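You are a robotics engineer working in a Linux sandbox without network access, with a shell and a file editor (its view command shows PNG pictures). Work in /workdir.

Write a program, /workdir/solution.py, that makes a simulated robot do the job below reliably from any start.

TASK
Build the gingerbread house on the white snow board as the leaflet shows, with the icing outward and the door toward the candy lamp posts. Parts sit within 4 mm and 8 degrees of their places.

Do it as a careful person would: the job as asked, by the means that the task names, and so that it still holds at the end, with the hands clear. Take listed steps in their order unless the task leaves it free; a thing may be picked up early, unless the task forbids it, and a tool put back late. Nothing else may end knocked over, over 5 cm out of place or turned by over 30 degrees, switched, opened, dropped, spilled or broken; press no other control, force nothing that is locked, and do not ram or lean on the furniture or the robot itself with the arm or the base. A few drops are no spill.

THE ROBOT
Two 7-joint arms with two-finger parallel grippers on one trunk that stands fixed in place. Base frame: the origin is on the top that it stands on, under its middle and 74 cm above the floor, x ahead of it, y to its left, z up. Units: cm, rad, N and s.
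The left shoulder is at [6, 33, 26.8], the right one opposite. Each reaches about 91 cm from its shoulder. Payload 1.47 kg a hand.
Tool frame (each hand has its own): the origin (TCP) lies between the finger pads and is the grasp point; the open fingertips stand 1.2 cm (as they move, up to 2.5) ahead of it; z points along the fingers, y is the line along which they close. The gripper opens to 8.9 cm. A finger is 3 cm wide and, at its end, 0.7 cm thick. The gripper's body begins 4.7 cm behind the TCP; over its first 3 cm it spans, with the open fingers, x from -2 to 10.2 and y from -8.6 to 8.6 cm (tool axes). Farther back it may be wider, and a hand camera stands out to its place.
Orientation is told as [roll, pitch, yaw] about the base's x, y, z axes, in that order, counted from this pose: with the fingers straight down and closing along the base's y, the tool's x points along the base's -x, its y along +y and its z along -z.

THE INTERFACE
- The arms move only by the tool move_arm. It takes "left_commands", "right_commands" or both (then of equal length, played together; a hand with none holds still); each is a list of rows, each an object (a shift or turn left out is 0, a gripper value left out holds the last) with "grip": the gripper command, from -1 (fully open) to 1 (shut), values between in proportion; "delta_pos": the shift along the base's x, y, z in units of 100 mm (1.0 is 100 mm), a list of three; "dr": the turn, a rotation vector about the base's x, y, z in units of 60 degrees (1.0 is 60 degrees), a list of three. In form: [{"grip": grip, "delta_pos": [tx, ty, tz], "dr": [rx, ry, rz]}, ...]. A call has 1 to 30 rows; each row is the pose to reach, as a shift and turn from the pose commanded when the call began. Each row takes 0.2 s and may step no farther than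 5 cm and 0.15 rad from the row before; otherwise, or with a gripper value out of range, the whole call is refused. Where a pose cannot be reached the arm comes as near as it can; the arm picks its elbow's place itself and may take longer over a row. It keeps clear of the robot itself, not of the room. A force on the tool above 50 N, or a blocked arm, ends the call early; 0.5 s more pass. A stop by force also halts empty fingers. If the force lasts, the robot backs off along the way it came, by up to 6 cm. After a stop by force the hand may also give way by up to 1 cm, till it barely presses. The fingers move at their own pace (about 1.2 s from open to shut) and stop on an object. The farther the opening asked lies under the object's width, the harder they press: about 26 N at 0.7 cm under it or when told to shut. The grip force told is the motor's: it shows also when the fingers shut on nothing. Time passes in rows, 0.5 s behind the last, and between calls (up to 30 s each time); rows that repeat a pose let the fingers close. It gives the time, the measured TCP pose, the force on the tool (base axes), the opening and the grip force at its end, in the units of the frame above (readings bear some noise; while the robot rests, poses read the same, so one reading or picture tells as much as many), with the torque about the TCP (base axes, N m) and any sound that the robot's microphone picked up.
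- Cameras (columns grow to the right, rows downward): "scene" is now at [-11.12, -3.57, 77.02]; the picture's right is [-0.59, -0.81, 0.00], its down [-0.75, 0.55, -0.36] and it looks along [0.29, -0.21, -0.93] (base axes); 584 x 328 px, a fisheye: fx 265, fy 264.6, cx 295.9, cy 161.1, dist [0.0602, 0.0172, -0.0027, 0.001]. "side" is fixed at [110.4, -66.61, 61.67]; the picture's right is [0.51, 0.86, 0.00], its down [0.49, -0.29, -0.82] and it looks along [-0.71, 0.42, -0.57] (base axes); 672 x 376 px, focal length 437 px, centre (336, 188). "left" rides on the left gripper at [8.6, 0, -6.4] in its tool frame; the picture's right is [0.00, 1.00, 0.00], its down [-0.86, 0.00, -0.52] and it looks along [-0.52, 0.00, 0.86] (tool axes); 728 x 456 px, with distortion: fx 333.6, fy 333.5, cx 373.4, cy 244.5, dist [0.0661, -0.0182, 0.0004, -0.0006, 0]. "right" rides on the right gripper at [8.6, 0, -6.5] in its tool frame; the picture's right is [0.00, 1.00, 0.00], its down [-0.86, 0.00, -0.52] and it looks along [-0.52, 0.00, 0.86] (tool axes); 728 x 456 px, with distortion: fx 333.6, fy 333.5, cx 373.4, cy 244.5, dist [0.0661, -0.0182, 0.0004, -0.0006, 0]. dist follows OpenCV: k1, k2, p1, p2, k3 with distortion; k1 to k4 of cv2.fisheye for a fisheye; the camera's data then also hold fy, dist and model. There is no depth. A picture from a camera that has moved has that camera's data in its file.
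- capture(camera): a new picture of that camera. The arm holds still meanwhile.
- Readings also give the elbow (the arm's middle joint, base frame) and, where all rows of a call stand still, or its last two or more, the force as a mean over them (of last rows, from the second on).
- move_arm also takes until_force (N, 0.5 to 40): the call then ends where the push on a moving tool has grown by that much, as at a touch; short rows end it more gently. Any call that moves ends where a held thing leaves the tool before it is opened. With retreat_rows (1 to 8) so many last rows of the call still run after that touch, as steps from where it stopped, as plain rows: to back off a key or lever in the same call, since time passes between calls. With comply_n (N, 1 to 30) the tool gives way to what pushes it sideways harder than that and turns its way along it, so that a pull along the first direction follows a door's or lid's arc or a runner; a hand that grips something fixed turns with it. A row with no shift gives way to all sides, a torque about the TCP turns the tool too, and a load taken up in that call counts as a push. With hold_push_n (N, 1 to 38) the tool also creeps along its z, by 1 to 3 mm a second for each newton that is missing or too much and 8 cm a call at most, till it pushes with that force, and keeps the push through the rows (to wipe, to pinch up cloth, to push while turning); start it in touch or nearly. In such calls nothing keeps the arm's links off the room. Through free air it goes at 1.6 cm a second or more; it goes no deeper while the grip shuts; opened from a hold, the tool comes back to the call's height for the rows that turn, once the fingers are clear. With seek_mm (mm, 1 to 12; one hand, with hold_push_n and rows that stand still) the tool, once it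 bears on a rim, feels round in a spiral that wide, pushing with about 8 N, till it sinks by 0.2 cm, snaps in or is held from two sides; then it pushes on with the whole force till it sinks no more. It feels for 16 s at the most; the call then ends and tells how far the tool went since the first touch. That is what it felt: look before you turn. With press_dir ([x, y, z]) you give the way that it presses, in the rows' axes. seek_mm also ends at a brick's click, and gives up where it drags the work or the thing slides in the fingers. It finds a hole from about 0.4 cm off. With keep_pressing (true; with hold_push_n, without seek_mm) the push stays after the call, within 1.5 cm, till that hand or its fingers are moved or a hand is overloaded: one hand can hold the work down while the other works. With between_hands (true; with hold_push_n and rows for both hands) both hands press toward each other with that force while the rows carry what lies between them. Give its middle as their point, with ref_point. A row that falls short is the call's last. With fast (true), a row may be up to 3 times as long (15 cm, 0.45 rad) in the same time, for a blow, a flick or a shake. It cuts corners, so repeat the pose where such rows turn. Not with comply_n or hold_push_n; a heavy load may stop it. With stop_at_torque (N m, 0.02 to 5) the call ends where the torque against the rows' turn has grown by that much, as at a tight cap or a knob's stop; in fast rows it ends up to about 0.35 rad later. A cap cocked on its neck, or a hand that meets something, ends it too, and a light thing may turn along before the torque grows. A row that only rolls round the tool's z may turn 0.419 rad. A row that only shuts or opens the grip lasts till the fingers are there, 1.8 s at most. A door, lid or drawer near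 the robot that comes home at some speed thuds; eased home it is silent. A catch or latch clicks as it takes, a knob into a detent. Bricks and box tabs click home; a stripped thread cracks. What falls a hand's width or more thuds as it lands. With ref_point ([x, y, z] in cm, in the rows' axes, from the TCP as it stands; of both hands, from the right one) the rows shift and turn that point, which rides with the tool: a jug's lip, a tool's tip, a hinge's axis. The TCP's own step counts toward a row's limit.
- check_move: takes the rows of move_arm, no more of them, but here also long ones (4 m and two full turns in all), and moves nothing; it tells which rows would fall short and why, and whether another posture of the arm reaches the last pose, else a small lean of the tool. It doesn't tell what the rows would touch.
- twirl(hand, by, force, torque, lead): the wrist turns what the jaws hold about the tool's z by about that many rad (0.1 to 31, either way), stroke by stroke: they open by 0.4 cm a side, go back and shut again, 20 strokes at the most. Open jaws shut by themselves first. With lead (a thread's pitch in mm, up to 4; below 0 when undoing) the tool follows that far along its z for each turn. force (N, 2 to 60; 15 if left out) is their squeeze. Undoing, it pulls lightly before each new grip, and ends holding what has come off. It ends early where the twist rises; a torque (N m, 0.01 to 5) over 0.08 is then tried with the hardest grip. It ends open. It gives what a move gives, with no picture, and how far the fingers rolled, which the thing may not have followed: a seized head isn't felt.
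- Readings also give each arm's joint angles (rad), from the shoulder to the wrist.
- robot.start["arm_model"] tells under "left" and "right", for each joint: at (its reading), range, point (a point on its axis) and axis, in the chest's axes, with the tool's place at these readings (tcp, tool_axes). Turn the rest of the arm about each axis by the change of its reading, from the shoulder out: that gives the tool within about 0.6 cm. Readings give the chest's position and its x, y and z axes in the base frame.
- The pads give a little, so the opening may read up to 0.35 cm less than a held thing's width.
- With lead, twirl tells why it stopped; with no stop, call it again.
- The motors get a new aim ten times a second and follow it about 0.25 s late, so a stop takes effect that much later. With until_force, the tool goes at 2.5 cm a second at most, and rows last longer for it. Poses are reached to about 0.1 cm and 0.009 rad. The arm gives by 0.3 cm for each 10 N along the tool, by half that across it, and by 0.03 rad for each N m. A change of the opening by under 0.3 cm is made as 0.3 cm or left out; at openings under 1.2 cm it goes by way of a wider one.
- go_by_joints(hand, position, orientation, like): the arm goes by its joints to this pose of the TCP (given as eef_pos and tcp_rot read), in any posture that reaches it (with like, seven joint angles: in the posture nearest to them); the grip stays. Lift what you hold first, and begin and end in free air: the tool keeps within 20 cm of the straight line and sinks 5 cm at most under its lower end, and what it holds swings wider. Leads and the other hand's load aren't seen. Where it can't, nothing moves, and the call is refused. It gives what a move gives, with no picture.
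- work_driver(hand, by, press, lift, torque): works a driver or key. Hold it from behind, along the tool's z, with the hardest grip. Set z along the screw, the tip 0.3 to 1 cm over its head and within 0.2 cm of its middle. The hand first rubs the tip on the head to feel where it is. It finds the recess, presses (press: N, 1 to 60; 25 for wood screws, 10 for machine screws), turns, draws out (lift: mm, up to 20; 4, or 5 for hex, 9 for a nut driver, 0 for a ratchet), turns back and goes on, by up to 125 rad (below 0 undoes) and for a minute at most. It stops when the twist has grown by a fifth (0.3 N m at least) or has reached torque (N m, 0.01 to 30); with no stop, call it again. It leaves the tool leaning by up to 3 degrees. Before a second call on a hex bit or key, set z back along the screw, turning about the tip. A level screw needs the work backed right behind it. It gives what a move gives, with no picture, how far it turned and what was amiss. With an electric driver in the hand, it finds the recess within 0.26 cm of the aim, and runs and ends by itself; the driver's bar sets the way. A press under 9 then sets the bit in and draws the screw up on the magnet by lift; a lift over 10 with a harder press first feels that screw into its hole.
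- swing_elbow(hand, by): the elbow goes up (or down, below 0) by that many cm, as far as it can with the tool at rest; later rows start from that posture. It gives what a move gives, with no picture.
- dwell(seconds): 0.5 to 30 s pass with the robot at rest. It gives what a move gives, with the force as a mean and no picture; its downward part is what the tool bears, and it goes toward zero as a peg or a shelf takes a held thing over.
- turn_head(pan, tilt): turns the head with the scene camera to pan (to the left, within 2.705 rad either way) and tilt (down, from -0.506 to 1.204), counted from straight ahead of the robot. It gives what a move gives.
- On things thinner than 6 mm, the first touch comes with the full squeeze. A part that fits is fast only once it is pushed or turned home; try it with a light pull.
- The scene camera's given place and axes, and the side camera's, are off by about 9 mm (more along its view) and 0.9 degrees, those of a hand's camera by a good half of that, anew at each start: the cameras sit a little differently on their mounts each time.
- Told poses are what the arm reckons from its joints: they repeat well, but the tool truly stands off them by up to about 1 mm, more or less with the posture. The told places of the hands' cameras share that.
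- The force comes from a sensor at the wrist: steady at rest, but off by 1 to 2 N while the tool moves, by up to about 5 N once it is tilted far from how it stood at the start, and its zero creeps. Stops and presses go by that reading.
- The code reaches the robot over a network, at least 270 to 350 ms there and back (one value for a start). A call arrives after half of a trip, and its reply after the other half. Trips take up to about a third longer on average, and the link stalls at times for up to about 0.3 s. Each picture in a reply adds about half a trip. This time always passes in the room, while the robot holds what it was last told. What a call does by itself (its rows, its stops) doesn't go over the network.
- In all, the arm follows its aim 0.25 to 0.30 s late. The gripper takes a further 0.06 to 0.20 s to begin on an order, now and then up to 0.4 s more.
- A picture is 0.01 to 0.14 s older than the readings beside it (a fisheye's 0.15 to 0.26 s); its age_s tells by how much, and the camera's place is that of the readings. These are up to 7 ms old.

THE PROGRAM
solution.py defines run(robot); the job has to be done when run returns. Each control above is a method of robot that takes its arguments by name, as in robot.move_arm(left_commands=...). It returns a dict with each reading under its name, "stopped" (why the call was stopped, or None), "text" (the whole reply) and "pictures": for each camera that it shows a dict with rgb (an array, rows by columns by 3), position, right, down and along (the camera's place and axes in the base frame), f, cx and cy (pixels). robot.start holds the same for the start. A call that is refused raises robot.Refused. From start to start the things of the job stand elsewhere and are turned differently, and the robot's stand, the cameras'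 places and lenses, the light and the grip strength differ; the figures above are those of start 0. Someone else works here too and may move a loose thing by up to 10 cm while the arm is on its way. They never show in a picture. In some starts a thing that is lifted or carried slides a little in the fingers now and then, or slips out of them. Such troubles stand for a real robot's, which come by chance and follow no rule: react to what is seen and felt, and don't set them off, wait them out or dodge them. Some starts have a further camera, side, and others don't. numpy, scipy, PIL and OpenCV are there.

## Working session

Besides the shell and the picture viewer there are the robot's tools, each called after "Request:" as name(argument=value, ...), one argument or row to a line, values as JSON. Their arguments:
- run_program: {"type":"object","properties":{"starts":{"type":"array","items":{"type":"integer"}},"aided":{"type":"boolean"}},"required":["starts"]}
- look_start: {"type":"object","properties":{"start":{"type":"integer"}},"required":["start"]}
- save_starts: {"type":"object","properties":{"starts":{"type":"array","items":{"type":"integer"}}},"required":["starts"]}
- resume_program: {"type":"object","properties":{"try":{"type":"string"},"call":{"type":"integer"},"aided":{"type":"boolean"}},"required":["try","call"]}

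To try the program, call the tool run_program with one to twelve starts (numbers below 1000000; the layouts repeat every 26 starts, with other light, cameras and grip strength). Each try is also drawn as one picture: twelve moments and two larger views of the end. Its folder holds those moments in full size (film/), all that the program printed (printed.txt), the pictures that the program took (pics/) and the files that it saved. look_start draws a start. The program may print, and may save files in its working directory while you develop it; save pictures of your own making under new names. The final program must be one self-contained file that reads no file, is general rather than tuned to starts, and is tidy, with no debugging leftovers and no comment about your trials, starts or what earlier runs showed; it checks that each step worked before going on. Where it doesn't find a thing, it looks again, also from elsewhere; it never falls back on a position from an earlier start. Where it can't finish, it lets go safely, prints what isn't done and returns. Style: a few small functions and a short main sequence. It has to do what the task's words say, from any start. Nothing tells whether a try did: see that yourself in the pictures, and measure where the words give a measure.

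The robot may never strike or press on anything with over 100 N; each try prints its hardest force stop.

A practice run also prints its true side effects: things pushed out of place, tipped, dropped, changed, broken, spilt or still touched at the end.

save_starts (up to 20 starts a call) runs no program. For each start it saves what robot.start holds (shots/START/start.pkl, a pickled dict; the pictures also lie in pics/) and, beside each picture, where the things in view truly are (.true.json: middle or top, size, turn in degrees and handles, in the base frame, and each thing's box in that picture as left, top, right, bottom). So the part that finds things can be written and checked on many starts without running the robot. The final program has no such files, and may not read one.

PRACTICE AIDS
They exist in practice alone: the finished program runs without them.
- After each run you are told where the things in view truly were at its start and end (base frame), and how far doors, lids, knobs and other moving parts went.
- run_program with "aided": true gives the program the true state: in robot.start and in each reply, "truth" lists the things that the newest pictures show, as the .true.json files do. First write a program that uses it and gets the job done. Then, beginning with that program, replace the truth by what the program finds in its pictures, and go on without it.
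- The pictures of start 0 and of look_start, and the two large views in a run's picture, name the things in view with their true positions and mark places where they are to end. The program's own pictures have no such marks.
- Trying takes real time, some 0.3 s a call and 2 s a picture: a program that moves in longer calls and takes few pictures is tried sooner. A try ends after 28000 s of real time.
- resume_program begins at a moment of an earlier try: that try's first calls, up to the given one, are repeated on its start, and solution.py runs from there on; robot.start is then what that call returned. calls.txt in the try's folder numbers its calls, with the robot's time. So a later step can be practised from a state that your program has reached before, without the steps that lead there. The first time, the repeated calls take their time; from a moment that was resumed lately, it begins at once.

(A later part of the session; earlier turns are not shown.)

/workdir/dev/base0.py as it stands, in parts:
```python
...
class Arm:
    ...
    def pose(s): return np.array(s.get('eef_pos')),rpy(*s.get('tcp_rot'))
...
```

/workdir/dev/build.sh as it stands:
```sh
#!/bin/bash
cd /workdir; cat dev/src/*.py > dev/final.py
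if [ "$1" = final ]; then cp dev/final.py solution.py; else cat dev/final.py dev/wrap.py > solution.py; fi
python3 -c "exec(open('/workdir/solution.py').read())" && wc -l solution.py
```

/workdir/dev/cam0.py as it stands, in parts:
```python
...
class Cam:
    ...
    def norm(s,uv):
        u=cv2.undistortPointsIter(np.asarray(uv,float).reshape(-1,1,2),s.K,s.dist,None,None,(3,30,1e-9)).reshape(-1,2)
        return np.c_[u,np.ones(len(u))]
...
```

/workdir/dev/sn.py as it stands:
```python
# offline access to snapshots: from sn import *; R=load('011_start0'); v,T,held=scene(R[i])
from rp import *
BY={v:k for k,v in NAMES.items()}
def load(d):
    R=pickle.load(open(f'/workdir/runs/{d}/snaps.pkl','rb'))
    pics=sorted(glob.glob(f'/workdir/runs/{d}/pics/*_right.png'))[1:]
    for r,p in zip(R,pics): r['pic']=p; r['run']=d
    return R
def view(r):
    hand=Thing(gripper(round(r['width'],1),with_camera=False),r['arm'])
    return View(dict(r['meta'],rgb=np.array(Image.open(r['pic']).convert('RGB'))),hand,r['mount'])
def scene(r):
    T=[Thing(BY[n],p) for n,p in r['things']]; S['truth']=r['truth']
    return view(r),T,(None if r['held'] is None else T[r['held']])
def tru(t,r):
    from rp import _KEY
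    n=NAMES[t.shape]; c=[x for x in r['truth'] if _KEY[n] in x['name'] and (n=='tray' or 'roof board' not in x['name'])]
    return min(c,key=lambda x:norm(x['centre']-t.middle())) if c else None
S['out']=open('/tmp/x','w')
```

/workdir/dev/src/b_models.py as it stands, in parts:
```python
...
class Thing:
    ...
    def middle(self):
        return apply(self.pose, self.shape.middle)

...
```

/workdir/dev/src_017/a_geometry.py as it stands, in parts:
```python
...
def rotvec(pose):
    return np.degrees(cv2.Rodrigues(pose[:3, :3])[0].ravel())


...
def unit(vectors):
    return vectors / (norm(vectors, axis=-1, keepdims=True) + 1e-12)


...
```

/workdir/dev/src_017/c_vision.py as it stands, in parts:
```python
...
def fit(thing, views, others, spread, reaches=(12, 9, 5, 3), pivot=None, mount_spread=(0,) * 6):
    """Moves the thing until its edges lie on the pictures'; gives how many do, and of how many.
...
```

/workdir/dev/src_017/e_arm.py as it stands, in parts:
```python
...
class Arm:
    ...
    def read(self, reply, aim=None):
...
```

Request:
run_program(
  starts=[1,4,7],
  aided=true,
)

```text
start 1: the program ran to its end; ended at 663 s after 327 calls; force stops 0; side effects: none; picture: runs/020_start1/film.png
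truly, at the start (base frame, cm): white snow board middle [50.2, -21.2, 1.2], turned -2.0 degrees; gingerbread window gable middle [23.5, -6.8, 6.5], turned 0.0 degrees; gingerbread door gable middle [23.5, -12.4, 6.5], turned 0.0 degrees; gingerbread side wall middle [23.5, -18.0, 4.2], turned 0.0 degrees; gingerbread side wall middle [23.5, -23.6, 4.2], turned 0.0 degrees; gingerbread roof middle [72.5, -8.6, 2.3], turned 90.0 degrees; gingerbread roof middle [72.5, -20.2, 2.3], turned 90.0 degrees; peppermint ridge stick middle [72.5, -29.2, 2.3], turned 90.0 degrees; candy lamp post middle [11.4, -24.1, 2.8], turned 49.0 degrees; candy lamp post middle [29.6, -26.6, 3.8], turned 14.0 degrees; iced fir cookie middle [23.5, -29.2, 4.4], turned 0.0 degrees; gingerbread leaflet middle [42.4, 11.7, 13.3], turned 2.0 degrees; gingerbread rack middle [23.5, -18.0, 1.2], turned 0.0 degrees; roof board middle [72.5, -18.0, 1.1], turned 0.0 degrees
truly, at the end (base frame, cm): white snow board middle [50.2, -21.3, 1.2], turned -2.0 degrees; gingerbread window gable middle [23.5, -6.8, 6.5], turned 0.0 degrees; gingerbread door gable middle [23.5, -12.4, 6.5], turned 0.0 degrees; gingerbread side wall middle [23.5, -18.0, 4.2], turned 0.0 degrees; gingerbread side wall middle [23.5, -23.6, 4.2], turned 0.0 degrees; gingerbread roof middle [72.5, -8.6, 2.3], turned 90.0 degrees; gingerbread roof middle [72.5, -20.2, 2.3], turned 90.0 degrees; peppermint ridge stick middle [72.5, -29.2, 2.3], turned 90.0 degrees; candy lamp post middle [11.4, -24.1, 2.8], turned 49.0 degrees; candy lamp post middle [47.0, -29.0, 4.0], turned 91.0 degrees; iced fir cookie middle [54.1, -26.4, 2.4], turned 95.0 degrees; gingerbread rack middle [23.5, -18.0, 1.2], turned 0.0 degrees; gingerbread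 leaflet middle [42.4, 11.7, 13.3], turned 2.0 degrees; roof board middle [72.5, -18.0, 1.1], turned 0.0 degrees

start 4: the program ran to its end; ended at 617 s after 335 calls; force stops 0; side effects: none; picture: runs/020_start4/film.png
truly, at the start (base frame, cm): white snow board middle [49.1, -23.0, 1.2], turned 3.0 degrees; gingerbread window gable middle [23.5, -6.8, 6.5], turned 0.0 degrees; gingerbread door gable middle [23.5, -12.4, 6.5], turned 0.0 degrees; gingerbread side wall middle [23.5, -18.0, 4.2], turned 0.0 degrees; gingerbread side wall middle [23.5, -23.6, 4.2], turned 0.0 degrees; gingerbread roof middle [72.5, -8.6, 2.3], turned 90.0 degrees; gingerbread roof middle [72.5, -20.2, 2.3], turned 90.0 degrees; peppermint ridge stick middle [72.5, -29.2, 2.3], turned 90.0 degrees; candy lamp post middle [12.7, -12.9, 2.8], turned 167.0 degrees; candy lamp post middle [34.0, -18.8, 2.8], turned -48.0 degrees; iced fir cookie middle [23.5, -29.2, 4.4], turned 0.0 degrees; gingerbread leaflet middle [39.7, 10.0, 13.3], turned 0.0 degrees; gingerbread rack middle [23.5, -18.0, 1.2], turned 0.0 degrees
truly, at the end (base frame, cm): white snow board middle [49.1, -23.0, 1.2], turned 3.0 degrees; gingerbread window gable middle [23.5, -6.8, 6.5], turned 0.0 degrees; gingerbread door gable middle [23.5, -12.4, 6.5], turned 0.0 degrees; gingerbread side wall middle [23.5, -18.0, 4.2], turned 0.0 degrees; gingerbread side wall middle [23.5, -23.6, 4.2], turned 0.0 degrees; gingerbread roof middle [72.5, -8.6, 2.3], turned 90.0 degrees; gingerbread roof middle [72.5, -20.2, 2.3], turned 90.0 degrees; peppermint ridge stick middle [72.5, -29.2, 2.3], turned 90.0 degrees; candy lamp post middle [12.7, -12.9, 2.8], turned 167.0 degrees; candy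 lamp post middle [46.7, -30.9, 4.0], turned -54.0 degrees; iced fir cookie middle [57.5, -29.8, 4.6], turned 4.0 degrees; gingerbread rack middle [23.5, -18.0, 1.2], turned 0.0 degrees; gingerbread leaflet middle [39.7, 10.0, 13.3], turned 0.0 degrees; roof board middle [72.5, -18.0, 1.1], turned 0.0 degrees

start 7: the program ran to its end; ended at 613 s after 336 calls; force stops 0; side effects: none; picture: runs/020_start7/film.png
truly, at the start (base frame, cm): white snow board middle [50.4, -18.7, 1.2], turned -3.0 degrees; gingerbread window gable middle [23.5, -6.8, 6.5], turned 0.0 degrees; gingerbread door gable middle [23.5, -12.4, 6.5], turned 0.0 degrees; gingerbread side wall middle [23.5, -18.0, 4.2], turned 0.0 degrees; gingerbread side wall middle [23.5, -23.6, 4.2], turned 0.0 degrees; gingerbread roof middle [72.5, -8.6, 2.3], turned 90.0 degrees; gingerbread roof middle [72.5, -20.2, 2.3], turned 90.0 degrees; peppermint ridge stick middle [72.5, -29.2, 2.3], turned 90.0 degrees; candy lamp post middle [20.5, -26.3, 3.8], turned -19.0 degrees; candy lamp post middle [32.7, -24.8, 2.8], turned -23.0 degrees; iced fir cookie middle [23.5, -29.2, 4.4], turned 0.0 degrees; gingerbread leaflet middle [38.7, 11.5, 13.3], turned 9.0 degrees; gingerbread rack middle [23.5, -18.0, 1.2], turned 0.0 degrees; roof board middle [72.5, -18.0, 1.1], turned 0.0 degrees
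truly, at the end (base frame, cm): white snow board middle [50.3, -18.7, 1.2], turned -3.0 degrees; gingerbread window gable middle [23.5, -6.8, 6.5], turned 0.0 degrees; gingerbread door gable middle [23.5, -12.4, 6.5], turned 0.0 degrees; gingerbread side wall middle [23.5, -18.0, 4.2], turned 0.0 degrees; gingerbread side wall middle [23.5, -23.6, 4.2], turned 0.0 degrees; gingerbread roof middle [72.5, -8.6, 2.3], turned 90.0 degrees; gingerbread roof middle [72.5, -20.2, 2.3], turned 90.0 degrees; peppermint ridge stick middle [72.5, -29.2, 2.3], turned 90.0 degrees; candy lamp post middle [20.5, -26.3, 3.8], turned -19.0 degrees; candy lamp post middle [47.1, -26.3, 4.0], turned -30.0 degrees; iced fir cookie middle [58.0, -26.3, 4.6], turned -3.0 degrees; gingerbread rack middle [23.5, -18.0, 1.2], turned 0.0 degrees; gingerbread leaflet middle [38.7, 11.5, 13.3], turned 9.0 degrees; roof board middle [72.5, -18.0, 1.1], turned 0.0 degrees
```

```bash
cd /workdir; for d in runs/020_*; do echo $d; grep -h "TRIAL\|Error" $d/out.txt | cut -c1-200 | sed 's/^\[[^]]*\] //; s/TRIAL//'; done
```

```text
runs/020_start1
 fir (0, 0) (4.6, 0) -> (4.6, 0) | ERR(0.1 0.1 0.1) ttilt 1 board ERR(0.1 -0.0 0.1)
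 fir (0.15, 0) (4.7, 1) -> (4.6, 0) | ERR(0.0 0.1 0.0) ttilt 1 board ERR(0.1 0.0 0.1)
 fir (-0.15, 0) (4.6, 0) -> (4.6, 0) | ERR(0.1 0.0 0.0) ttilt 1 board ERR(0.1 0.0 0.1)
 fir (0, 0.12) (4.6, 1) -> (4.6, 0) | ERR(0.1 0.0 0.0) ttilt 1 board ERR(0.1 0.1 0.1)
 fir (0, -0.12) (4.6, 1) -> (4.6, 0) | ERR(0.1 0.1 -0.0) ttilt 1 board ERR(0.1 0.1 0.1)
 fir (0.3, 0) (5.6, 14) -> (2.4, 92) | ERR(0.0 0.1 0.0) ttilt 1 board ERR(0.0 0.0 0.1)
 setback a part isn't where it was put
 lamp (0, 0) True (4.0, 2) gz 4.95 | ERR(0.1 0.1 0.1) ttilt 1
 lamp (0.2, 0) True (4.0, 1) gz 4.94 | ERR(0.1 0.1 0.1) ttilt 1
 lamp (-0.2, 0) True (4.0, 2) gz 4.93 | ERR(0.0 0.1 0.1) ttilt 2
 lamp (0, 0.15) True (4.0, 1) gz 4.89 | ERR(0.2 0.1 0.0) ttilt 1
 lamp (0, -0.15) True (3.9, 1) gz 4.86 | ERR(0.2 0.1 0.0) ttilt 1
 lamp (0.35, 0) False (5.2, 4) gz 4.85 | ERR(0.2 0.1 0.0) ttilt 0
 lamp (-0.35, 0) True (4.0, 5) gz 4.82 | ERR(0.1 0.1 0.0) ttilt 1
 lamp (0, 0.3) False (5.2, 9) gz 4.80 | ERR(0.3 0.1 0.0) ttilt 6
 lamp (0, 0) True (4.0, 2) gz 4.76 | ERR(0.2 0.0 0.1) ttilt 1
 lamp (0, -0.3) False (5.2, 4) gz 4.75 | ERR(0.1 0.0 0.0) ttilt 2
 lamp (0, 0) True (4.0, 2) gz 4.74 | ERR(0.2 0.0 0.1) ttilt 4
runs/020_start4
 fir (0, 0) (4.6, 0) -> (4.6, 0) | ERR(0.1 -0.0 0.1) ttilt 1 board ERR(0.1 -0.0 0.1)
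 fir (0.15, 0) (4.6, 1) -> (4.6, 0) | ERR(0.1 -0.1 0.0) ttilt 1 board ERR(0.0 -0.0 0.1)
 fir (-0.15, 0) (4.7, 2) -> (4.6, 0) | ERR(-0.0 -0.1 -0.0) ttilt 1 board ERR(0.1 -0.0 0.1)
 fir (0, 0.12) (4.6, 1) -> (4.6, 0) | ERR(0.0 -0.1 0.1) ttilt 1 board ERR(0.0 -0.0 0.1)
 fir (0, -0.12) (4.6, 1) -> (4.6, 0) | ERR(0.1 -0.1 -0.0) ttilt 1 board ERR(0.1 -0.0 0.1)
 fir (0.3, 0) (4.6, 3) -> (4.6, 0) | ERR(0.0 -0.0 0.0) ttilt 1 board ERR(0.1 -0.0 0.1)
 fir (-0.3, 0) (4.9, 3) -> (4.6, 0) | ERR(-0.0 0.0 -0.0) ttilt 1 board ERR(0.1 -0.0 0.1)
 fir (0.2, 0.2) (4.6, 3) -> (4.6, 0) | ERR(0.1 -0.1 0.1) ttilt 1 board ERR(0.0 -0.0 0.1)
 fir (-0.2, -0.2) (5.6, 1) -> (4.6, 0) | ERR(0.1 -0.1 -0.0) ttilt 1 board ERR(0.1 -0.1 0.1)
 lamp (0, 0) True (4.0, 2) gz 4.91 | ERR(0.0 -0.0 0.0) ttilt 1
 lamp (0.2, 0) True (3.9, 1) gz 4.92 | ERR(0.0 -0.1 0.1) ttilt 1
 lamp (-0.2, 0) True (4.0, 3) gz 4.89 | ERR(-0.1 -0.0 0.0) ttilt 2
 lamp (0, 0.15) True (4.0, 3) gz 4.86 | ERR(0.0 -0.0 0.1) ttilt 3
 lamp (0, -0.15) True (4.0, 2) gz 4.85 | ERR(0.0 -0.1 0.1) ttilt 2
 lamp (0.35, 0) False (5.2, 8) gz 4.85 | ERR(-0.0 -0.1 0.0) ttilt 3
 lamp (-0.35, 0) False (5.1, 3) gz 4.78 | ERR(-0.1 -0.0 -0.0) ttilt 1
 lamp (0, 0.3) False (5.2, 8) gz 4.75 | ERR(0.0 -0.1 0.0) ttilt 3
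 lamp (0, 0) True (3.9, 1) gz 4.72 | ERR(-0.0 -0.1 0.1) ttilt 1
 lamp (0, -0.3) False (5.2, 5) gz 4.73 | ERR(0.0 -0.1 0.0) ttilt 1
 lamp (0, 0) True (4.0, 1) gz 4.67 | ERR(-0.1 -0.2 0.0) ttilt 2
runs/020_start7
 fir (0, 0) (4.6, 0) -> (4.6, 0) | ERR(-0.0 0.0 0.0) ttilt 1 board ERR(0.2 0.0 0.1)
 fir (0.15, 0) (4.6, 2) -> (4.6, 0) | ERR(0.1 0.0 -0.0) ttilt 1 board ERR(0.1 0.0 0.1)
 fir (-0.15, 0) (4.6, 0) -> (4.6, 0) | ERR(0.0 0.1 -0.0) ttilt 1 board ERR(0.1 0.0 0.1)
 fir (0, 0.12) (4.6, 1) -> (4.6, 0) | ERR(0.1 0.0 -0.0) ttilt 1 board ERR(0.1 0.1 0.1)
 fir (0, -0.12) (4.6, 0) -> (4.6, 0) | ERR(0.1 0.0 0.0) ttilt 0 board ERR(0.1 0.0 0.1)
 fir (0.3, 0) (4.6, 3) -> (4.6, 0) | ERR(0.0 -0.0 0.1) ttilt 0 board ERR(0.1 0.0 0.1)
 fir (-0.3, 0) (4.6, 3) -> (4.6, 0) | ERR(0.1 0.0 0.0) ttilt 0 board ERR(0.1 0.0 0.1)
 fir (0.2, 0.2) (5.3, 1) -> (4.6, 0) | ERR(0.1 0.0 -0.0) ttilt 0 board ERR(0.1 0.0 0.1)
 fir (-0.2, -0.2) (4.7, 2) -> (4.6, 0) | ERR(0.1 0.0 0.0) ttilt 0 board ERR(0.1 0.0 0.1)
 lamp (0, 0) False (5.1, 10) gz 4.90 | ERR(0.3 0.0 0.1) ttilt 4
 lamp (0.2, 0) True (3.9, 1) gz 4.88 | ERR(-0.1 -0.0 0.0) ttilt 1
 lamp (-0.2, 0) False (5.1, 1) gz 4.88 | ERR(-0.1 0.0 -0.0) ttilt 2
 lamp (0, 0.15) False (5.0, 3) gz 4.83 | ERR(0.0 -0.0 0.1) ttilt 1
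 lamp (0, -0.15) False (5.1, 3) gz 4.83 | ERR(-0.1 -0.1 0.0) ttilt 3
 lamp (0.35, 0) True (4.0, 4) gz 4.83 | ERR(-0.0 -0.0 0.0) ttilt 2
 lamp (-0.35, 0) False (5.2, 2) gz 4.82 | ERR(-0.0 -0.0 0.1) ttilt 3
 lamp (0, 0.3) False (5.1, 1) gz 4.81 | ERR(0.0 -0.1 0.1) ttilt 2
 lamp (0, 0) True (3.9, 1) gz 4.79 | ERR(0.1 -0.1 0.0) ttilt 1
 lamp (0, -0.3) False (5.2, 2) gz 4.78 | ERR(0.1 -0.0 0.0) ttilt 1
 lamp (0, 0) True (4.0, 2) gz 4.78 | ERR(0.0 -0.0 0.0) ttilt 2
```

```bash
cd /workdir/dev; ./build.sh; cat > sum.py <<'EOF'
# summary of runs: python3 sum.py 021
import glob,sys,re
for d in sorted(glob.glob(f'/workdir/runs/{sys.argv[1]}_start*'),key=lambda d:int(d.split('start')[1])):
    try: L=open(d+'/out.txt').read().split('\n')
    except Exception: print(d,'no log'); continue
    print('==',d.split('/')[-1],[l for l in L if l.startswith('[')][-1].split(']')[0]+']')
    s=''
    for l in L:
        n=l.split(' ')[0][1:]; b=l.split('] ',1)[-1]
        if b.startswith('PLAN none'): s+=' NOPLAN:'+b.split()[2]
        elif b.startswith('PLAN'): s+=f' |{n} '+b.split()[1]
        elif b.startswith('LOWER'): s+=' +' if 'True' in b else ' -'
        elif b.startswith('INSPECT'): s+=' %s'%max(eval(b[8:]) or [0])
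        elif b.startswith(('PRINT','REFUSED')): s+=f' <{n} {b[6:70]}>'
        elif 'Error' in l: s+=' '+l
    print(s); print([l for l in L if 'INSPECT' in l][-1:] )
EOF
```

```text
1103 solution.py
```

Request:
run_program(
  starts=[1,4,0,101],
  aided=true,
)

```text
start 1: the program ran to its end; ended at 1003 s after 433 calls; force stops 0; side effects: none; picture: runs/021_start1/film.png
truly, at the start (base frame, cm): white snow board middle [50.2, -21.2, 1.2], turned -2.0 degrees; gingerbread window gable middle [23.5, -6.8, 6.5], turned 0.0 degrees; gingerbread door gable middle [23.5, -12.4, 6.5], turned 0.0 degrees; gingerbread side wall middle [23.5, -18.0, 4.2], turned 0.0 degrees; gingerbread side wall middle [23.5, -23.6, 4.2], turned 0.0 degrees; gingerbread roof middle [72.5, -8.6, 2.3], turned 90.0 degrees; gingerbread roof middle [72.5, -20.2, 2.3], turned 90.0 degrees; peppermint ridge stick middle [72.5, -29.2, 2.3], turned 90.0 degrees; candy lamp post middle [11.4, -24.1, 2.8], turned 49.0 degrees; candy lamp post middle [29.6, -26.6, 3.8], turned 14.0 degrees; iced fir cookie middle [23.5, -29.2, 4.4], turned 0.0 degrees; gingerbread leaflet middle [42.4, 11.7, 13.3], turned 2.0 degrees; gingerbread rack middle [23.5, -18.0, 1.2], turned 0.0 degrees; roof board middle [72.5, -18.0, 1.1], turned 0.0 degrees
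truly, at the end (base frame, cm): white snow board middle [50.1, -21.2, 1.2], turned -2.0 degrees; gingerbread window gable middle [50.4, -13.3, 6.7], turned 178.0 degrees; gingerbread door gable middle [49.9, -24.2, 6.7], turned -2.0 degrees; gingerbread side wall middle [55.4, -19.0, 4.4], turned 88.0 degrees; gingerbread side wall middle [45.0, -18.7, 4.4], turned -92.0 degrees; gingerbread roof middle [54.3, -18.8, 10.7], turned -2.0 degrees; gingerbread roof middle [46.0, -18.7, 10.7], turned 178.0 degrees; peppermint ridge stick middle [50.2, -18.9, 13.1], turned 178.0 degrees; candy lamp post middle [46.8, -31.4, 2.0], turned 106.0 degrees; candy lamp post middle [52.6, -29.1, 4.0], turned -87.0 degrees; iced fir cookie middle [23.5, -29.2, 4.4], turned 0.0 degrees; gingerbread rack middle [23.5, -18.0, 1.2], turned 0.0 degrees; gingerbread leaflet middle [42.4, 11.7, 13.3], turned 2.0 degrees; roof board middle [72.5, -18.0, 1.1], turned 0.0 degrees
left lamp post: the fingers missed the part
right wall: no part for it is within reach
right wall: no part for it is within reach
right wall: no part for it is within reach
right wall: no part for it is within reach
right wall: no part for it is within reach
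Not done: right wall, left wall, left lamp post, fir

start 4: the program ran to its end; ended at 1016 s after 446 calls; force stops 0; side effects: none; picture: runs/021_start4/film.png
truly, at the start (base frame, cm): white snow board middle [49.1, -23.0, 1.2], turned 3.0 degrees; gingerbread window gable middle [23.5, -6.8, 6.5], turned 0.0 degrees; gingerbread door gable middle [23.5, -12.4, 6.5], turned 0.0 degrees; gingerbread side wall middle [23.5, -18.0, 4.2], turned 0.0 degrees; gingerbread side wall middle [23.5, -23.6, 4.2], turned 0.0 degrees; gingerbread roof middle [72.5, -8.6, 2.3], turned 90.0 degrees; gingerbread roof middle [72.5, -20.2, 2.3], turned 90.0 degrees; peppermint ridge stick middle [72.5, -29.2, 2.3], turned 90.0 degrees; candy lamp post middle [12.7, -12.9, 2.8], turned 167.0 degrees; candy lamp post middle [34.0, -18.8, 2.8], turned -48.0 degrees; iced fir cookie middle [23.5, -29.2, 4.4], turned 0.0 degrees; gingerbread leaflet middle [39.7, 10.0, 13.3], turned 0.0 degrees; gingerbread rack middle [23.5, -18.0, 1.2], turned 0.0 degrees
truly, at the end (base frame, cm): white snow board middle [48.9, -23.0, 1.2], turned 3.0 degrees; gingerbread window gable middle [48.6, -15.1, 6.7], turned -177.0 degrees; gingerbread door gable middle [49.1, -26.0, 6.7], turned 3.0 degrees; gingerbread side wall middle [54.0, -20.3, 4.4], turned 93.0 degrees; gingerbread side wall middle [43.6, -20.9, 4.4], turned -87.0 degrees; gingerbread roof middle [52.9, -20.3, 10.7], turned 3.0 degrees; gingerbread roof middle [44.7, -20.7, 10.7], turned -177.0 degrees; peppermint ridge stick middle [48.8, -20.6, 13.1], turned -177.0 degrees; candy lamp post middle [46.5, -30.9, 4.0], turned 35.0 degrees; candy lamp post middle [52.1, -30.6, 4.0], turned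 170.0 degrees; iced fir cookie middle [57.3, -29.8, 4.6], turned 3.0 degrees; gingerbread rack middle [23.5, -18.0, 1.2], turned 0.0 degrees; gingerbread leaflet middle [39.7, 10.0, 13.3], turned 0.0 degrees; roof board middle [72.5, -18.0, 1.1], turned 0.0 degrees
left lamp post: the part doesn't go into its place
Not done: left wall

start 0: the program ran to its end; ended at 692 s after 288 calls; force stops 0; side effects: none; picture: runs/021_start0/film.png
truly, at the start (base frame, cm): white snow board middle [50.2, -19.8, 1.2], turned -14.0 degrees; gingerbread window gable middle [23.5, -6.8, 6.5], turned 0.0 degrees; gingerbread door gable middle [23.5, -12.4, 6.5], turned 0.0 degrees; gingerbread side wall middle [23.5, -18.0, 4.2], turned 0.0 degrees; gingerbread side wall middle [23.5, -23.6, 4.2], turned 0.0 degrees; gingerbread roof middle [75.9, -10.2, 2.3], turned 86.0 degrees; gingerbread roof middle [75.2, -21.7, 2.3], turned 86.0 degrees; peppermint ridge stick middle [74.6, -30.7, 2.3], turned 86.0 degrees; candy lamp post middle [22.4, -33.2, 2.8], turned -145.0 degrees; candy lamp post middle [34.7, -24.9, 1.1], turned 130.0 degrees; iced fir cookie middle [23.5, -29.2, 4.4], turned 0.0 degrees; gingerbread leaflet middle [50.8, 10.9, 13.3], turned 5.0 degrees; gingerbread rack middle [23.5, -18.0, 1.2], turned 0.0 degrees
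truly, at the end (base frame, cm): white snow board middle [50.2, -19.8, 1.2], turned -14.0 degrees; gingerbread window gable middle [52.1, -12.1, 6.7], turned 166.0 degrees; gingerbread door gable middle [49.4, -22.6, 6.7], turned -14.0 degrees; gingerbread side wall middle [55.8, -18.5, 4.4], turned 76.0 degrees; gingerbread side wall middle [45.7, -16.1, 4.4], turned -104.0 degrees; gingerbread roof middle [76.1, -10.2, 2.3], turned 87.0 degrees; gingerbread roof middle [46.8, -16.3, 10.7], turned 166.0 degrees; peppermint ridge stick middle [74.6, -30.7, 2.3], turned 86.0 degrees; candy lamp post middle [22.4, -33.2, 2.8], turned -145.0 degrees; candy lamp post middle [34.6, -24.6, 0.7], turned 122.0 degrees; iced fir cookie middle [23.5, -29.2, 4.4], turned 0.0 degrees; gingerbread rack middle [23.5, -18.0, 1.2], turned 0.0 degrees; gingerbread leaflet middle [50.8, 10.9, 13.3], turned 5.0 degrees; roof board middle [75.3, -19.5, 1.1], turned -4.0 degrees
right roof: the arm stopped on its way
left wall: no part for it is within reach
left wall: no part for it is within reach
left wall: no part for it is within reach
left wall: no part for it is within reach
left wall: no part for it is within reach
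Not done: left wall, right roof, ridge stick, right lamp post, left lamp post, fir

start 101: the program ran to its end; ended at 889 s after 373 calls; force stops 0; side effects: none; picture: runs/021_start101/film.png
truly, at the start (base frame, cm): white snow board middle [47.8, -19.2, 1.2], turned -16.0 degrees; gingerbread window gable middle [23.5, -6.8, 6.5], turned 0.0 degrees; gingerbread door gable middle [23.5, -12.4, 6.5], turned 0.0 degrees; gingerbread side wall middle [23.5, -18.0, 4.2], turned 0.0 degrees; gingerbread side wall middle [23.5, -23.6, 4.2], turned 0.0 degrees; gingerbread roof middle [75.8, -9.9, 2.3], turned 85.0 degrees; gingerbread roof middle [74.8, -21.5, 2.3], turned 85.0 degrees; peppermint ridge stick middle [73.9, -30.4, 2.3], turned 85.0 degrees; candy lamp post middle [11.0, -24.2, 2.8], turned -53.0 degrees; candy lamp post middle [29.3, -26.8, 3.8], turned -14.0 degrees; iced fir cookie middle [23.5, -29.2, 4.4], turned 0.0 degrees; gingerbread leaflet middle [46.9, 10.6, 13.3], turned 1.0 degrees; gingerbread rack middle [23.5, -18.0, 1.2], turned 0.0 degrees; roof board middle [75.0, -19.3, 1.1], turned -5.0 degrees
truly, at the end (base frame, cm): white snow board middle [47.9, -19.2, 1.2], turned -16.0 degrees; gingerbread window gable middle [50.0, -11.6, 6.7], turned 164.0 degrees; gingerbread door gable middle [47.0, -22.1, 6.7], turned -16.0 degrees; gingerbread side wall middle [53.5, -18.2, 4.4], turned 74.0 degrees; gingerbread side wall middle [43.5, -15.5, 4.4], turned -106.0 degrees; gingerbread roof middle [52.5, -17.9, 10.7], turned -16.0 degrees; gingerbread roof middle [44.6, -15.6, 10.7], turned 164.0 degrees; peppermint ridge stick middle [48.5, -17.0, 13.1], turned 164.0 degrees; candy lamp post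 middle [43.0, -25.9, 4.0], turned 143.0 degrees; candy lamp post middle [48.4, -27.5, 4.0], turned -147.0 degrees; iced fir cookie middle [53.6, -28.4, 4.6], turned -16.0 degrees; gingerbread rack middle [23.5, -17.8, 1.2], turned 0.0 degrees; gingerbread leaflet middle [46.9, 10.6, 13.3], turned 1.0 degrees; roof board middle [75.0, -19.3, 1.1], turned -5.0 degrees
right roof: the arm stopped on its way
The house is built.
```

```bash
cd /workdir/dev; python3 sum.py 021
```

```text
== 021_start0 [288 692s]
 |22 window + 0.15 |60 door + 0.18 |94 side + 0.29 |126 side + 0.24 |158 roof + 0.32 |186 roof <196 right roof: the arm stopped on its way> <215 left wall: no part for it is within reach> <233 left wall: no part for it is within reach> <251 left wall: no part for it is within reach> <269 left wall: no part for it is within reach> <287 left wall: no part for it is within reach> <288 Not done: left wall, right roof, ridge stick, right lamp post, l>
['[185 428s] INSPECT [0.17, 0.18, 0.32, 0.16, 0.18]']
== 021_start1 [433 1003s]
 |22 window + 0.09 |58 door + 0.18 |90 side + 0.32 |121 side + 0.33 |153 roof + 0.49 |181 roof + 0.35 |210 stick + 0.33 |237 lamp + 0.32 |268 lamp - - + 2.84 |326 lamp <342 left lamp post: the fingers missed the part> <360 right wall: no part for it is within reach> <378 right wall: no part for it is within reach> <396 right wall: no part for it is within reach> <414 right wall: no part for it is within reach> <432 right wall: no part for it is within reach> <433 Not done: right wall, left wall, left lamp post, fir>
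['[325 736s] INSPECT [0.27, 0.18, 0.18, 0.31, 0.29, 0.23, 0.13, 0.12, 2.84]']
== 021_start4 [446 1016s]
 |22 window + 0.11 |59 door + 0.17 |91 side + 0.16 |122 side + 0.51 |153 roof + 0.51 |180 roof + 0.5 |209 stick + 0.59 |236 lamp + 1.03 |269 lamp - - - - - - <358 left lamp post: the part doesn't go into its place> |385 lamp + 1.35 |418 fir + 1.36 <446 Not done: left wall>
['[445 1014s] INSPECT [0.73, 0.2, 0.09, 1.36, 0.11, 0.14, 0.35, 0.35, 0.52, 0.09]']
== 021_start101 [373 889s]
 |22 window + 0.18 |59 door + 0.25 |91 side + 0.23 |122 side + 0.28 |155 roof + 0.3 |182 roof <192 right roof: the arm stopped on its way> |212 roof - + 0.39 |252 stick + 0.55 |278 lamp + 0.61 |310 lamp + 0.57 |342 fir + 0.66 <373 The house is built.>
['[372 887s] INSPECT [0.21, 0.36, 0.24, 0.47, 0.16, 0.14, 0.62, 0.66, 0.18, 0.15]']
```

```bash
cd /workdir/runs; f(){ awk -v a=$2 -v b=$3 '{n=substr($1,2)+0} n>=a && n<=b' $1/out.txt | sed 's/stopped in row//; s/(right hand): the force on the tool changed by as much as was asked//; s/; the *F/F/' | cut -c1-${4:-190}; }; declare -f f > /workdir/dev/f.sh; f 021_start0 186 196 260; echo; f 021_start101 182 192 260; echo;  f 021_start4 269 322 | grep -v "best\|track lamp"; echo;  f 021_start1 268 342 | grep -v "best\|track [^l]"
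```

```text
[186 428s] PLAN roof drawback [0.5] tcp (0.3 -0.3 3.6) z (0.15 -0.15 -0.98) pick lean/twist (8 -9) 205 put (-1 32) 111 cpu 23
[190 437s]   track roof (77, 112) at(76.0 -10.0 2.5) tilt 1 ERR(0.1 0.2 0.2) ttilt 0
[190 437s]   track roof (78, 112) at(76.1 -10.0 2.6) tilt 1 ERR(0.2 0.2 0.3) ttilt 0
[192 440s]   track roof (66, 99) at(75.9 -10.0 2.4) tilt 0 ERR(0.0 0.2 0.1) ttilt 0
[192 440s]   track roof (142, 212) at(76.0 -10.0 2.3) tilt 0 ERR(0.1 0.2 0.0) ttilt 0
[194 447s]   grip 1.45 1.91 16.0
[196 452s] stop:  7 (right hand): the held thing left the tool; the commanded pose is now the F [-0.5, -0.2, 0.2]
[196 452s]   follow failed (19.78 9.11 3.42) [0.321, 0.948, -0.065, 0.764, 0.147, 1.248, -0.454]
[196 452s] PRINT right roof: the arm stopped on its way

[182 429s] PLAN roof drawback [0.5] tcp (0.3 -0.3 3.6) z (0.15 -0.15 -0.98) pick lean/twist (9 -9) 204 put (0 32) 109 cpu 21
[186 438s]   track roof (78, 111) at(76.0 -9.9 2.5) tilt 1 ERR(0.2 0.0 0.2) ttilt 0
[186 438s]   track roof (78, 111) at(76.0 -9.9 2.6) tilt 1 ERR(0.2 0.0 0.3) ttilt 0
[188 442s]   track roof (68, 99) at(76.0 -9.8 2.5) tilt 0 ERR(0.2 0.1 0.2) ttilt 0
[188 442s]   track roof (146, 210) at(76.0 -9.8 2.5) tilt 1 ERR(0.2 0.1 0.2) ttilt 0
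[190 449s]   grip 1.45 1.92 12.7
[192 453s] stop:  6 (right hand): the held thing left the tool; the commanded pose is now the F [-0.6, -0.2, -0.9]
[192 453s]   follow failed (22.01 9.07 1.44) [0.325, 0.918, -0.051, 0.876, 0.129, 1.152, -0.431]
[192 453s] PRINT right roof: the arm stopped on its way

[269 625s] PLAN lamp drawback [0] tcp (0.0 0.1 5.1) z (-0.00 -0.26 -0.97) pick lean/twist (-11 11) 158 put (15 1) 99 cpu 50
[277 648s]   grip 1.07 1.56 17.6
[281 658s]   track board (192, 213) at(48.9 -23.2 1.2) tilt 0 ERR(0.0 -0.2 0.1) ttilt 0
[281 658s]   load at(44.6 -31.1 8.4) tilt 1 ERR(0.1 0.1 -0.1) ttilt 1 grip (0.04 0.13 5.11) (0.00 -0.26 -0.97) w 1.56 18.5
[283 665s] stop:  15 F [-0.7, 0.1, 0.7]
[284 666s] stop:  2 F [-0.7, 0.1, 0.5]
[284 666s]   feel left 0.24 z 6.2
[285 668s]   gauged grip (0.04 0.13 4.94)
[287 671s]   track board (178, 214) at(48.9 -23.2 1.2) tilt 0 ERR(-0.0 -0.2 0.1) ttilt 0
[287 671s]   load at(46.5 -31.0 5.7) tilt 0 ERR(0.0 0.1 0.0) ttilt 0 grip (0.04 0.13 4.94) (0.00 -0.26 -0.97) w 1.52 17.9
[289 675s] stop:  7 F [-0.4, 0.4, 0.7]
[290 676s] stop:  4 F [-0.7, 0.3, 0.5]
[290 676s]   feel left 1.49 z 7.38
[290 676s] LOWER False (0.01 -0.03 1.24)
[294 682s]   track board (198, 215) at(48.9 -23.2 1.2) tilt 0 ERR(-0.0 -0.2 0.1) ttilt 0
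[294 682s]   load at(44.6 -31.3 9.0) tilt 0 ERR(0.1 0.1 -0.0) ttilt 1 grip (0.04 0.13 4.94) (0.00 -0.26 -0.97) w 1.52 18.0
[294 682s]   measured at(44.5 -31.2 9.0) tilt 0 ERR(0.0 0.2 0.0) ttilt 1 grip (0.03 0.14 4.87) (-0.00 -0.25 -0.97)
[296 688s] stop:  14 F [-0.5, 0.3, 0.9]
[297 690s] stop:  3 F [-0.6, 0.1, 0.9]
[297 690s]   feel left 0.44 z 6.16
[298 692s]   gauged grip (0.03 0.14 4.90)
[300 694s]   track board (185, 215) at(48.9 -23.2 1.2) tilt 0 ERR(-0.0 -0.2 0.1) ttilt 0
[300 694s]   load at(46.4 -31.0 5.7) tilt 0 ERR(0.0 0.2 0.1) ttilt 1 grip (0.03 0.14 4.90) (-0.00 -0.25 -0.97) w 1.52 18.2
[302 698s] stop:  8 F [-0.5, 0.2, 0.5]
[303 700s] stop:  5 F [-0.6, 0.1, 0.9]
[303 700s]   feel left 1.52 z 7.37
[303 700s] LOWER False (-0.05 -0.05 1.27)
[307 705s]   track board (193, 213) at(48.9 -23.2 1.2) tilt 0 ERR(0.0 -0.2 0.1) ttilt 0
[307 705s]   load at(44.6 -31.2 9.0) tilt 0 ERR(0.1 0.2 0.1) ttilt 1 grip (0.03 0.14 4.90) (-0.00 -0.25 -0.97) w 1.56 18.4
[307 705s]   measured at(44.5 -31.2 9.1) tilt 1 ERR(0.0 0.2 0.2) ttilt 1 grip (0.01 0.16 4.83) (-0.00 -0.24 -0.97)
[309 712s] stop:  14 F [-0.6, 0.1, 0.4]
[310 714s] stop:  3 F [-0.8, 0.0, 0.4]
[310 714s]   feel left 0.48 z 6.17
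[311 715s]   gauged grip (0.01 0.16 4.91)
[313 718s]   track board (183, 211) at(48.9 -23.2 1.2) tilt 0 ERR(-0.0 -0.2 0.1) ttilt 0
[313 718s]   load at(46.4 -31.1 5.7) tilt 0 ERR(0.0 0.2 0.0) ttilt 2 grip (0.01 0.16 4.91) (-0.00 -0.24 -0.97) w 1.56 18.9
[315 722s] stop:  8 F [-0.3, 0.2, 0.7]
[316 724s] stop:  4 F [-0.1, 0.3, 0.4]
[316 724s]   feel left 1.51 z 7.37
[316 724s] LOWER False (-0.05 -0.01 1.26)
[320 729s]   track board (192, 212) at(48.9 -23.2 1.2) tilt 0 ERR(0.0 -0.2 0.1) ttilt 0
[320 729s]   load at(44.5 -31.2 9.0) tilt 0 ERR(-0.0 0.2 0.1) ttilt 1 grip (0.01 0.16 4.91) (-0.00 -0.24 -0.97) w 1.56 18.4
[320 729s]   measured at(44.5 -31.2 9.1) tilt 1 ERR(0.0 0.2 0.2) ttilt 1 grip (0.04 0.17 4.85) (-0.00 -0.23 -0.97)
[322 736s] stop:  14 F [-0.4, 0.6, 0.5]

[268 611s] PLAN lamp drawback [0] tcp (-0.2 0.0 5.0) z (0.50 0.00 -0.87) pick lean/twist (-28 12) 184 put (30 -1) 100 cpu 47
[272 623s]   track lamp (44, 60) at(11.4 -24.2 2.6) tilt 1 ERR(-0.0 -0.1 -0.2) ttilt 0
[272 623s]   track lamp (43, 60) at(11.3 -24.2 2.6) tilt 1 ERR(-0.1 -0.1 -0.2) ttilt 0
[274 626s]   track lamp (20, 62) at(11.4 -24.3 2.6) tilt 3 ERR(0.0 -0.2 -0.2) ttilt 0
[274 626s]   track lamp (61, 122) at(11.4 -24.2 2.7) tilt 1 ERR(0.0 -0.1 -0.1) ttilt 0
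[276 633s]   grip 1.07 1.57 14.1
[280 644s]   load at(47.0 -30.8 8.5) tilt 0 ERR(0.1 0.1 -0.0) ttilt 1 grip (-0.27 -0.03 5.08) (0.49 -0.00 -0.87) w 1.57 14.8
[282 651s] stop:  15 F [-1.3, -0.1, 0.2]
[283 652s] stop:  2 F [-1.5, 0.3, 0.3]
[283 652s]   feel left 0.24 z 6.18
[284 654s]   gauged grip (-0.27 -0.03 4.92)
[286 656s]   load at(47.0 -29.0 5.7) tilt 0 ERR(0.0 0.2 0.0) ttilt 1 grip (-0.27 -0.03 4.92) (0.49 -0.00 -0.87) w 1.57 14.7
[288 660s] stop:  7 F [-1.1, 0.1, -0.1]
[289 662s] stop:  4 F [-1.3, 0.1, 0.3]
[289 662s]   feel left 1.47 z 7.34
[289 662s] LOWER False (0.03 -0.08 1.22)
[293 667s]   load at(46.8 -30.9 9.0) tilt 0 ERR(-0.0 0.2 0.0) ttilt 2 grip (-0.27 -0.03 4.92) (0.49 -0.00 -0.87) w 1.57 14.2
[293 667s]   track lamp (16, 46) at(46.8 -31.3 9.1) tilt 8 ERR(-0.0 -0.2 0.1) ttilt 2
[293 667s]   measured at(46.8 -31.3 9.1) tilt 8 ERR(-0.0 -0.2 0.1) ttilt 2 grip (-0.24 -0.01 4.87) (0.61 -0.00 -0.79)
[295 674s] stop:  14 F [-1.1, 0.0, -0.2]
[296 676s] stop:  3 F [-1.6, -0.3, 0.3]
[296 676s]   feel left 0.41 z 6.14
[297 677s]   gauged grip (-0.24 -0.01 4.88)
[299 680s]   load at(47.0 -29.0 5.7) tilt 0 ERR(0.1 -0.1 0.0) ttilt 6 grip (-0.24 -0.01 4.88) (0.61 -0.00 -0.79) w 1.57 14.0
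[301 683s] stop:  7 F [-1.6, 0.6, -0.7]
[302 685s] stop:  4 F [-1.3, 0.2, 0.4]
[302 685s]   feel left 1.41 z 7.24
[302 685s] LOWER False (-0.04 -0.07 1.16)
[306 690s]   load at(46.8 -30.9 8.9) tilt 0 ERR(0.0 -0.2 0.0) ttilt 8 grip (-0.24 -0.01 4.88) (0.61 -0.00 -0.79) w 1.57 14.3
[306 690s]   track lamp (11, 54) at(46.8 -31.0 8.9) tilt 0 ERR(0.0 -0.3 0.0) ttilt 8
[306 690s]   measured at(46.8 -31.0 8.9) tilt 0 ERR(0.0 -0.3 0.0) ttilt 8 grip (-0.24 -0.01 4.88) (0.61 -0.00 -0.79)
[308 696s] stop:  6 F [-1.8, -0.2, -0.4]
[309 697s] stop:  3 F [-1.9, -0.3, 0.1]
[309 697s]   feel left 1.49 z 7.23
[310 699s]   gauged grip (-0.24 -0.01 5.97)
[312 701s]   load at(47.0 -29.0 5.7) tilt 0 ERR(0.0 -0.2 -1.1) ttilt 8 grip (-0.24 -0.01 5.97) (0.61 -0.00 -0.79) w 1.57 14.7
[314 706s]   feel left 0.37 z 7.29
[314 706s] LOWER True (-0.01 -0.03 0.12)
[324 730s]   track lamp (66, 81) at(52.6 -29.1 3.9) tilt 1 ERR(0.0 -0.0 -0.1) ttilt 0
[324 730s]   track lamp (5, 73) at(46.9 -29.0 5.1) tilt 2 ERR(0.1 2.4 3.1) ttilt 126
[325 736s] INSPECT [0.27, 0.18, 0.18, 0.31, 0.29, 0.23, 0.13, 0.12, 2.84]
[326 736s] PLAN lamp drawback [0] tcp (0.1 0.0 5.1) z (-0.25 -0.07 -0.97) pick lean/twist (13 2) 101 put (15 3) 106 cpu 60
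[329 749s]   track lamp (11, 62) at(46.9 -29.0 5.1) tilt 2 ERR(0.1 2.4 3.1) ttilt 126
[329 749s]   track lamp (11, 62) at(47.0 -29.0 5.1) tilt 3 ERR(0.2 2.4 3.1) ttilt 126
[331 752s]   track lamp (10, 62) at(47.0 -29.0 5.1) tilt 4 ERR(0.2 2.4 3.1) ttilt 126
[331 752s]   track lamp (16, 121) at(46.9 -29.0 5.1) tilt 2 ERR(0.1 2.4 3.1) ttilt 126
[333 758s]   grip 1.07 1.04 0.0
[335 761s]   grip 1.07 1.04 0.1
[337 764s]   grip 1.07 1.04 0.0
[339 767s]   grip 1.07 1.04 0.1
[342 772s] PRINT left lamp post: the fingers missed the part
```

```bash
cd /workdir/dev; cat > c1.py <<'EOF'
from sn import *
def tb(r):
    x=[x for x in r['truth'] if 'snow' in x['name']]
    return x[0] if x else None
for d in sys.argv[1:]:
    R=load(d); print(d, 'mount',R[8]['mount'][:3,3],rotvec(R[8]['mount']))
    ms=[r['mount'] for i,r in enumerate(R) if i and abs(r['mount']-R[i-1]['mount']).max()>1e-9]
    for m in ms[1:3]: print('   later',m[:3,3],rotvec(m))
    out=[]
    for r in R:
        if 'regard' not in r['caller'] or not tb(r): continue
        v,T,h=scene(r); B=T[0]; o=[t for t in T if t is not B]
        fit(B,[v],o,(.4,.4,0,0,0,1)); e=B.middle()[:2]-tb(r)['centre'][:2]
        Y=unit(r['arm'][:2,1]); X=-np.array([Y[1],-Y[0]])*np.sign(np.array([Y[1],-Y[0]])@r['arm'][:2,0])
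        out.append('%s %.0f:(%.2f %.2f)'%(NAMES[h.shape][:2],norm(v.pose[:3,3]-h.middle()*(1,1,0)-(0,0,2)),e@X,e@Y))
    print('  ',' '.join(out[:26]))
EOF
python3 c1.py 021_start4 021_start1 021_start101 020_start7
```

```text
021_start4 mount [-0.27  0.25 -0.59] [-0.11 -0.13 -0.24]
   later [-0.2   0.33 -0.63] [ 0.04 -0.28 -0.26]
   wi 21:(-0.03 0.04) wi 17:(-0.06 0.04) do 21:(-0.07 0.04) do 17:(-0.09 0.04) si 23:(0.06 -0.01) si 16:(0.02 -0.01) si 22:(-0.12 0.06) si 15:(-0.23 0.03) ro 25:(0.03 0.09) ro 22:(0.04 0.10) ro 21:(-0.11 0.03) ro 19:(-0.10 0.01) st 26:(0.06 0.00) st 23:(0.06 0.00) la 18:(-0.11 0.04) la 15:(-0.15 0.04) la 17:(-0.16 -0.01) la 15:(-0.23 0.03) la 17:(-0.18 0.03) la 15:(-0.24 0.01) la 17:(-0.17 0.00) la 15:(-0.21 0.03) la 17:(-0.17 0.00) la 15:(-0.21 0.03) la 17:(-0.17 0.01) la 15:(-0.22 0.01)
021_start1 mount [ 0.13 -0.39  0.03] [-0.09 -0.15 -0.42]
   later [ 0.2  -0.34  0.03] [-0.   -0.26 -0.47]
   later [ 0.2  -0.32  0.03] [ 0.03 -0.27 -0.4 ]
   wi 20:(-0.02 -0.02) wi 16:(-0.04 -0.01) do 20:(-0.06 -0.02) do 16:(-0.07 -0.04) si 22:(-0.03 0.04) si 15:(-0.05 0.07) si 21:(-0.17 -0.00) si 14:(-0.10 -0.10) ro 24:(-0.08 -0.03) ro 22:(-0.05 -0.03) ro 20:(-0.17 -0.02) ro 18:(-0.13 -0.01) st 25:(0.01 0.08) st 23:(0.00 0.07) la 16:(-0.04 -0.08) la 14:(-0.07 -0.08) la 15:(-0.09 -0.05) la 13:(-0.09 -0.07) la 15:(-0.16 -0.09) la 12:(-0.17 0.00) la 14:(-0.12 -0.10) la 13:(-0.09 -0.10)
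021_start101 mount [ 0.68 -0.41 -0.79] [-0.26 -0.    0.24]
   later [ 0.71 -0.39 -0.8 ] [-0.22 -0.05  0.23]
   wi 21:(-0.05 0.05) wi 17:(-0.02 0.04) do 21:(0.03 0.06) do 19:(0.04 0.05) si 23:(0.00 0.04) si 16:(0.00 0.08) si 22:(-0.02 0.00) si 15:(-0.06 0.10) ro 25:(0.10 0.03) ro 23:(0.08 0.05) ro 22:(-0.04 0.04) ro 19:(-0.05 0.06) ro 21:(-0.03 0.05) ro 19:(-0.06 0.05) st 26:(0.04 -0.04) st 23:(0.03 -0.05) la 17:(-0.10 0.10) la 15:(-0.07 0.12) la 16:(-0.12 0.10) la 15:(-0.10 0.11) fi 18:(-0.02 0.07) fi 15:(-0.05 0.08)
020_start7 mount [-0.35  0.15  0.28] [-0.01  0.06 -0.12]
   fi 16:(-0.15 -0.03) fi 14:(-0.17 -0.01) fi 17:(-0.07 -0.01) fi 15:(-0.08 -0.03) fi 17:(-0.06 -0.01) fi 15:(-0.08 -0.04) fi 17:(-0.08 -0.01) fi 15:(-0.07 -0.06) fi 17:(-0.07 -0.01) fi 15:(-0.08 -0.04) fi 17:(-0.06 -0.03) fi 15:(-0.09 -0.02) fi 17:(-0.06 0.01) fi 15:(-0.09 -0.01) fi 17:(-0.08 -0.02) fi 15:(-0.07 -0.04) fi 17:(-0.07 -0.04) fi 15:(-0.07 -0.02) la 17:(-0.05 0.02) la 15:(-0.08 0.01) la 17:(-0.07 0.00) la 15:(-0.05 0.04) la 17:(-0.04 0.05) la 15:(-0.04 0.06) la 18:(-0.04 -0.00) la 15:(-0.06 0.03)
```

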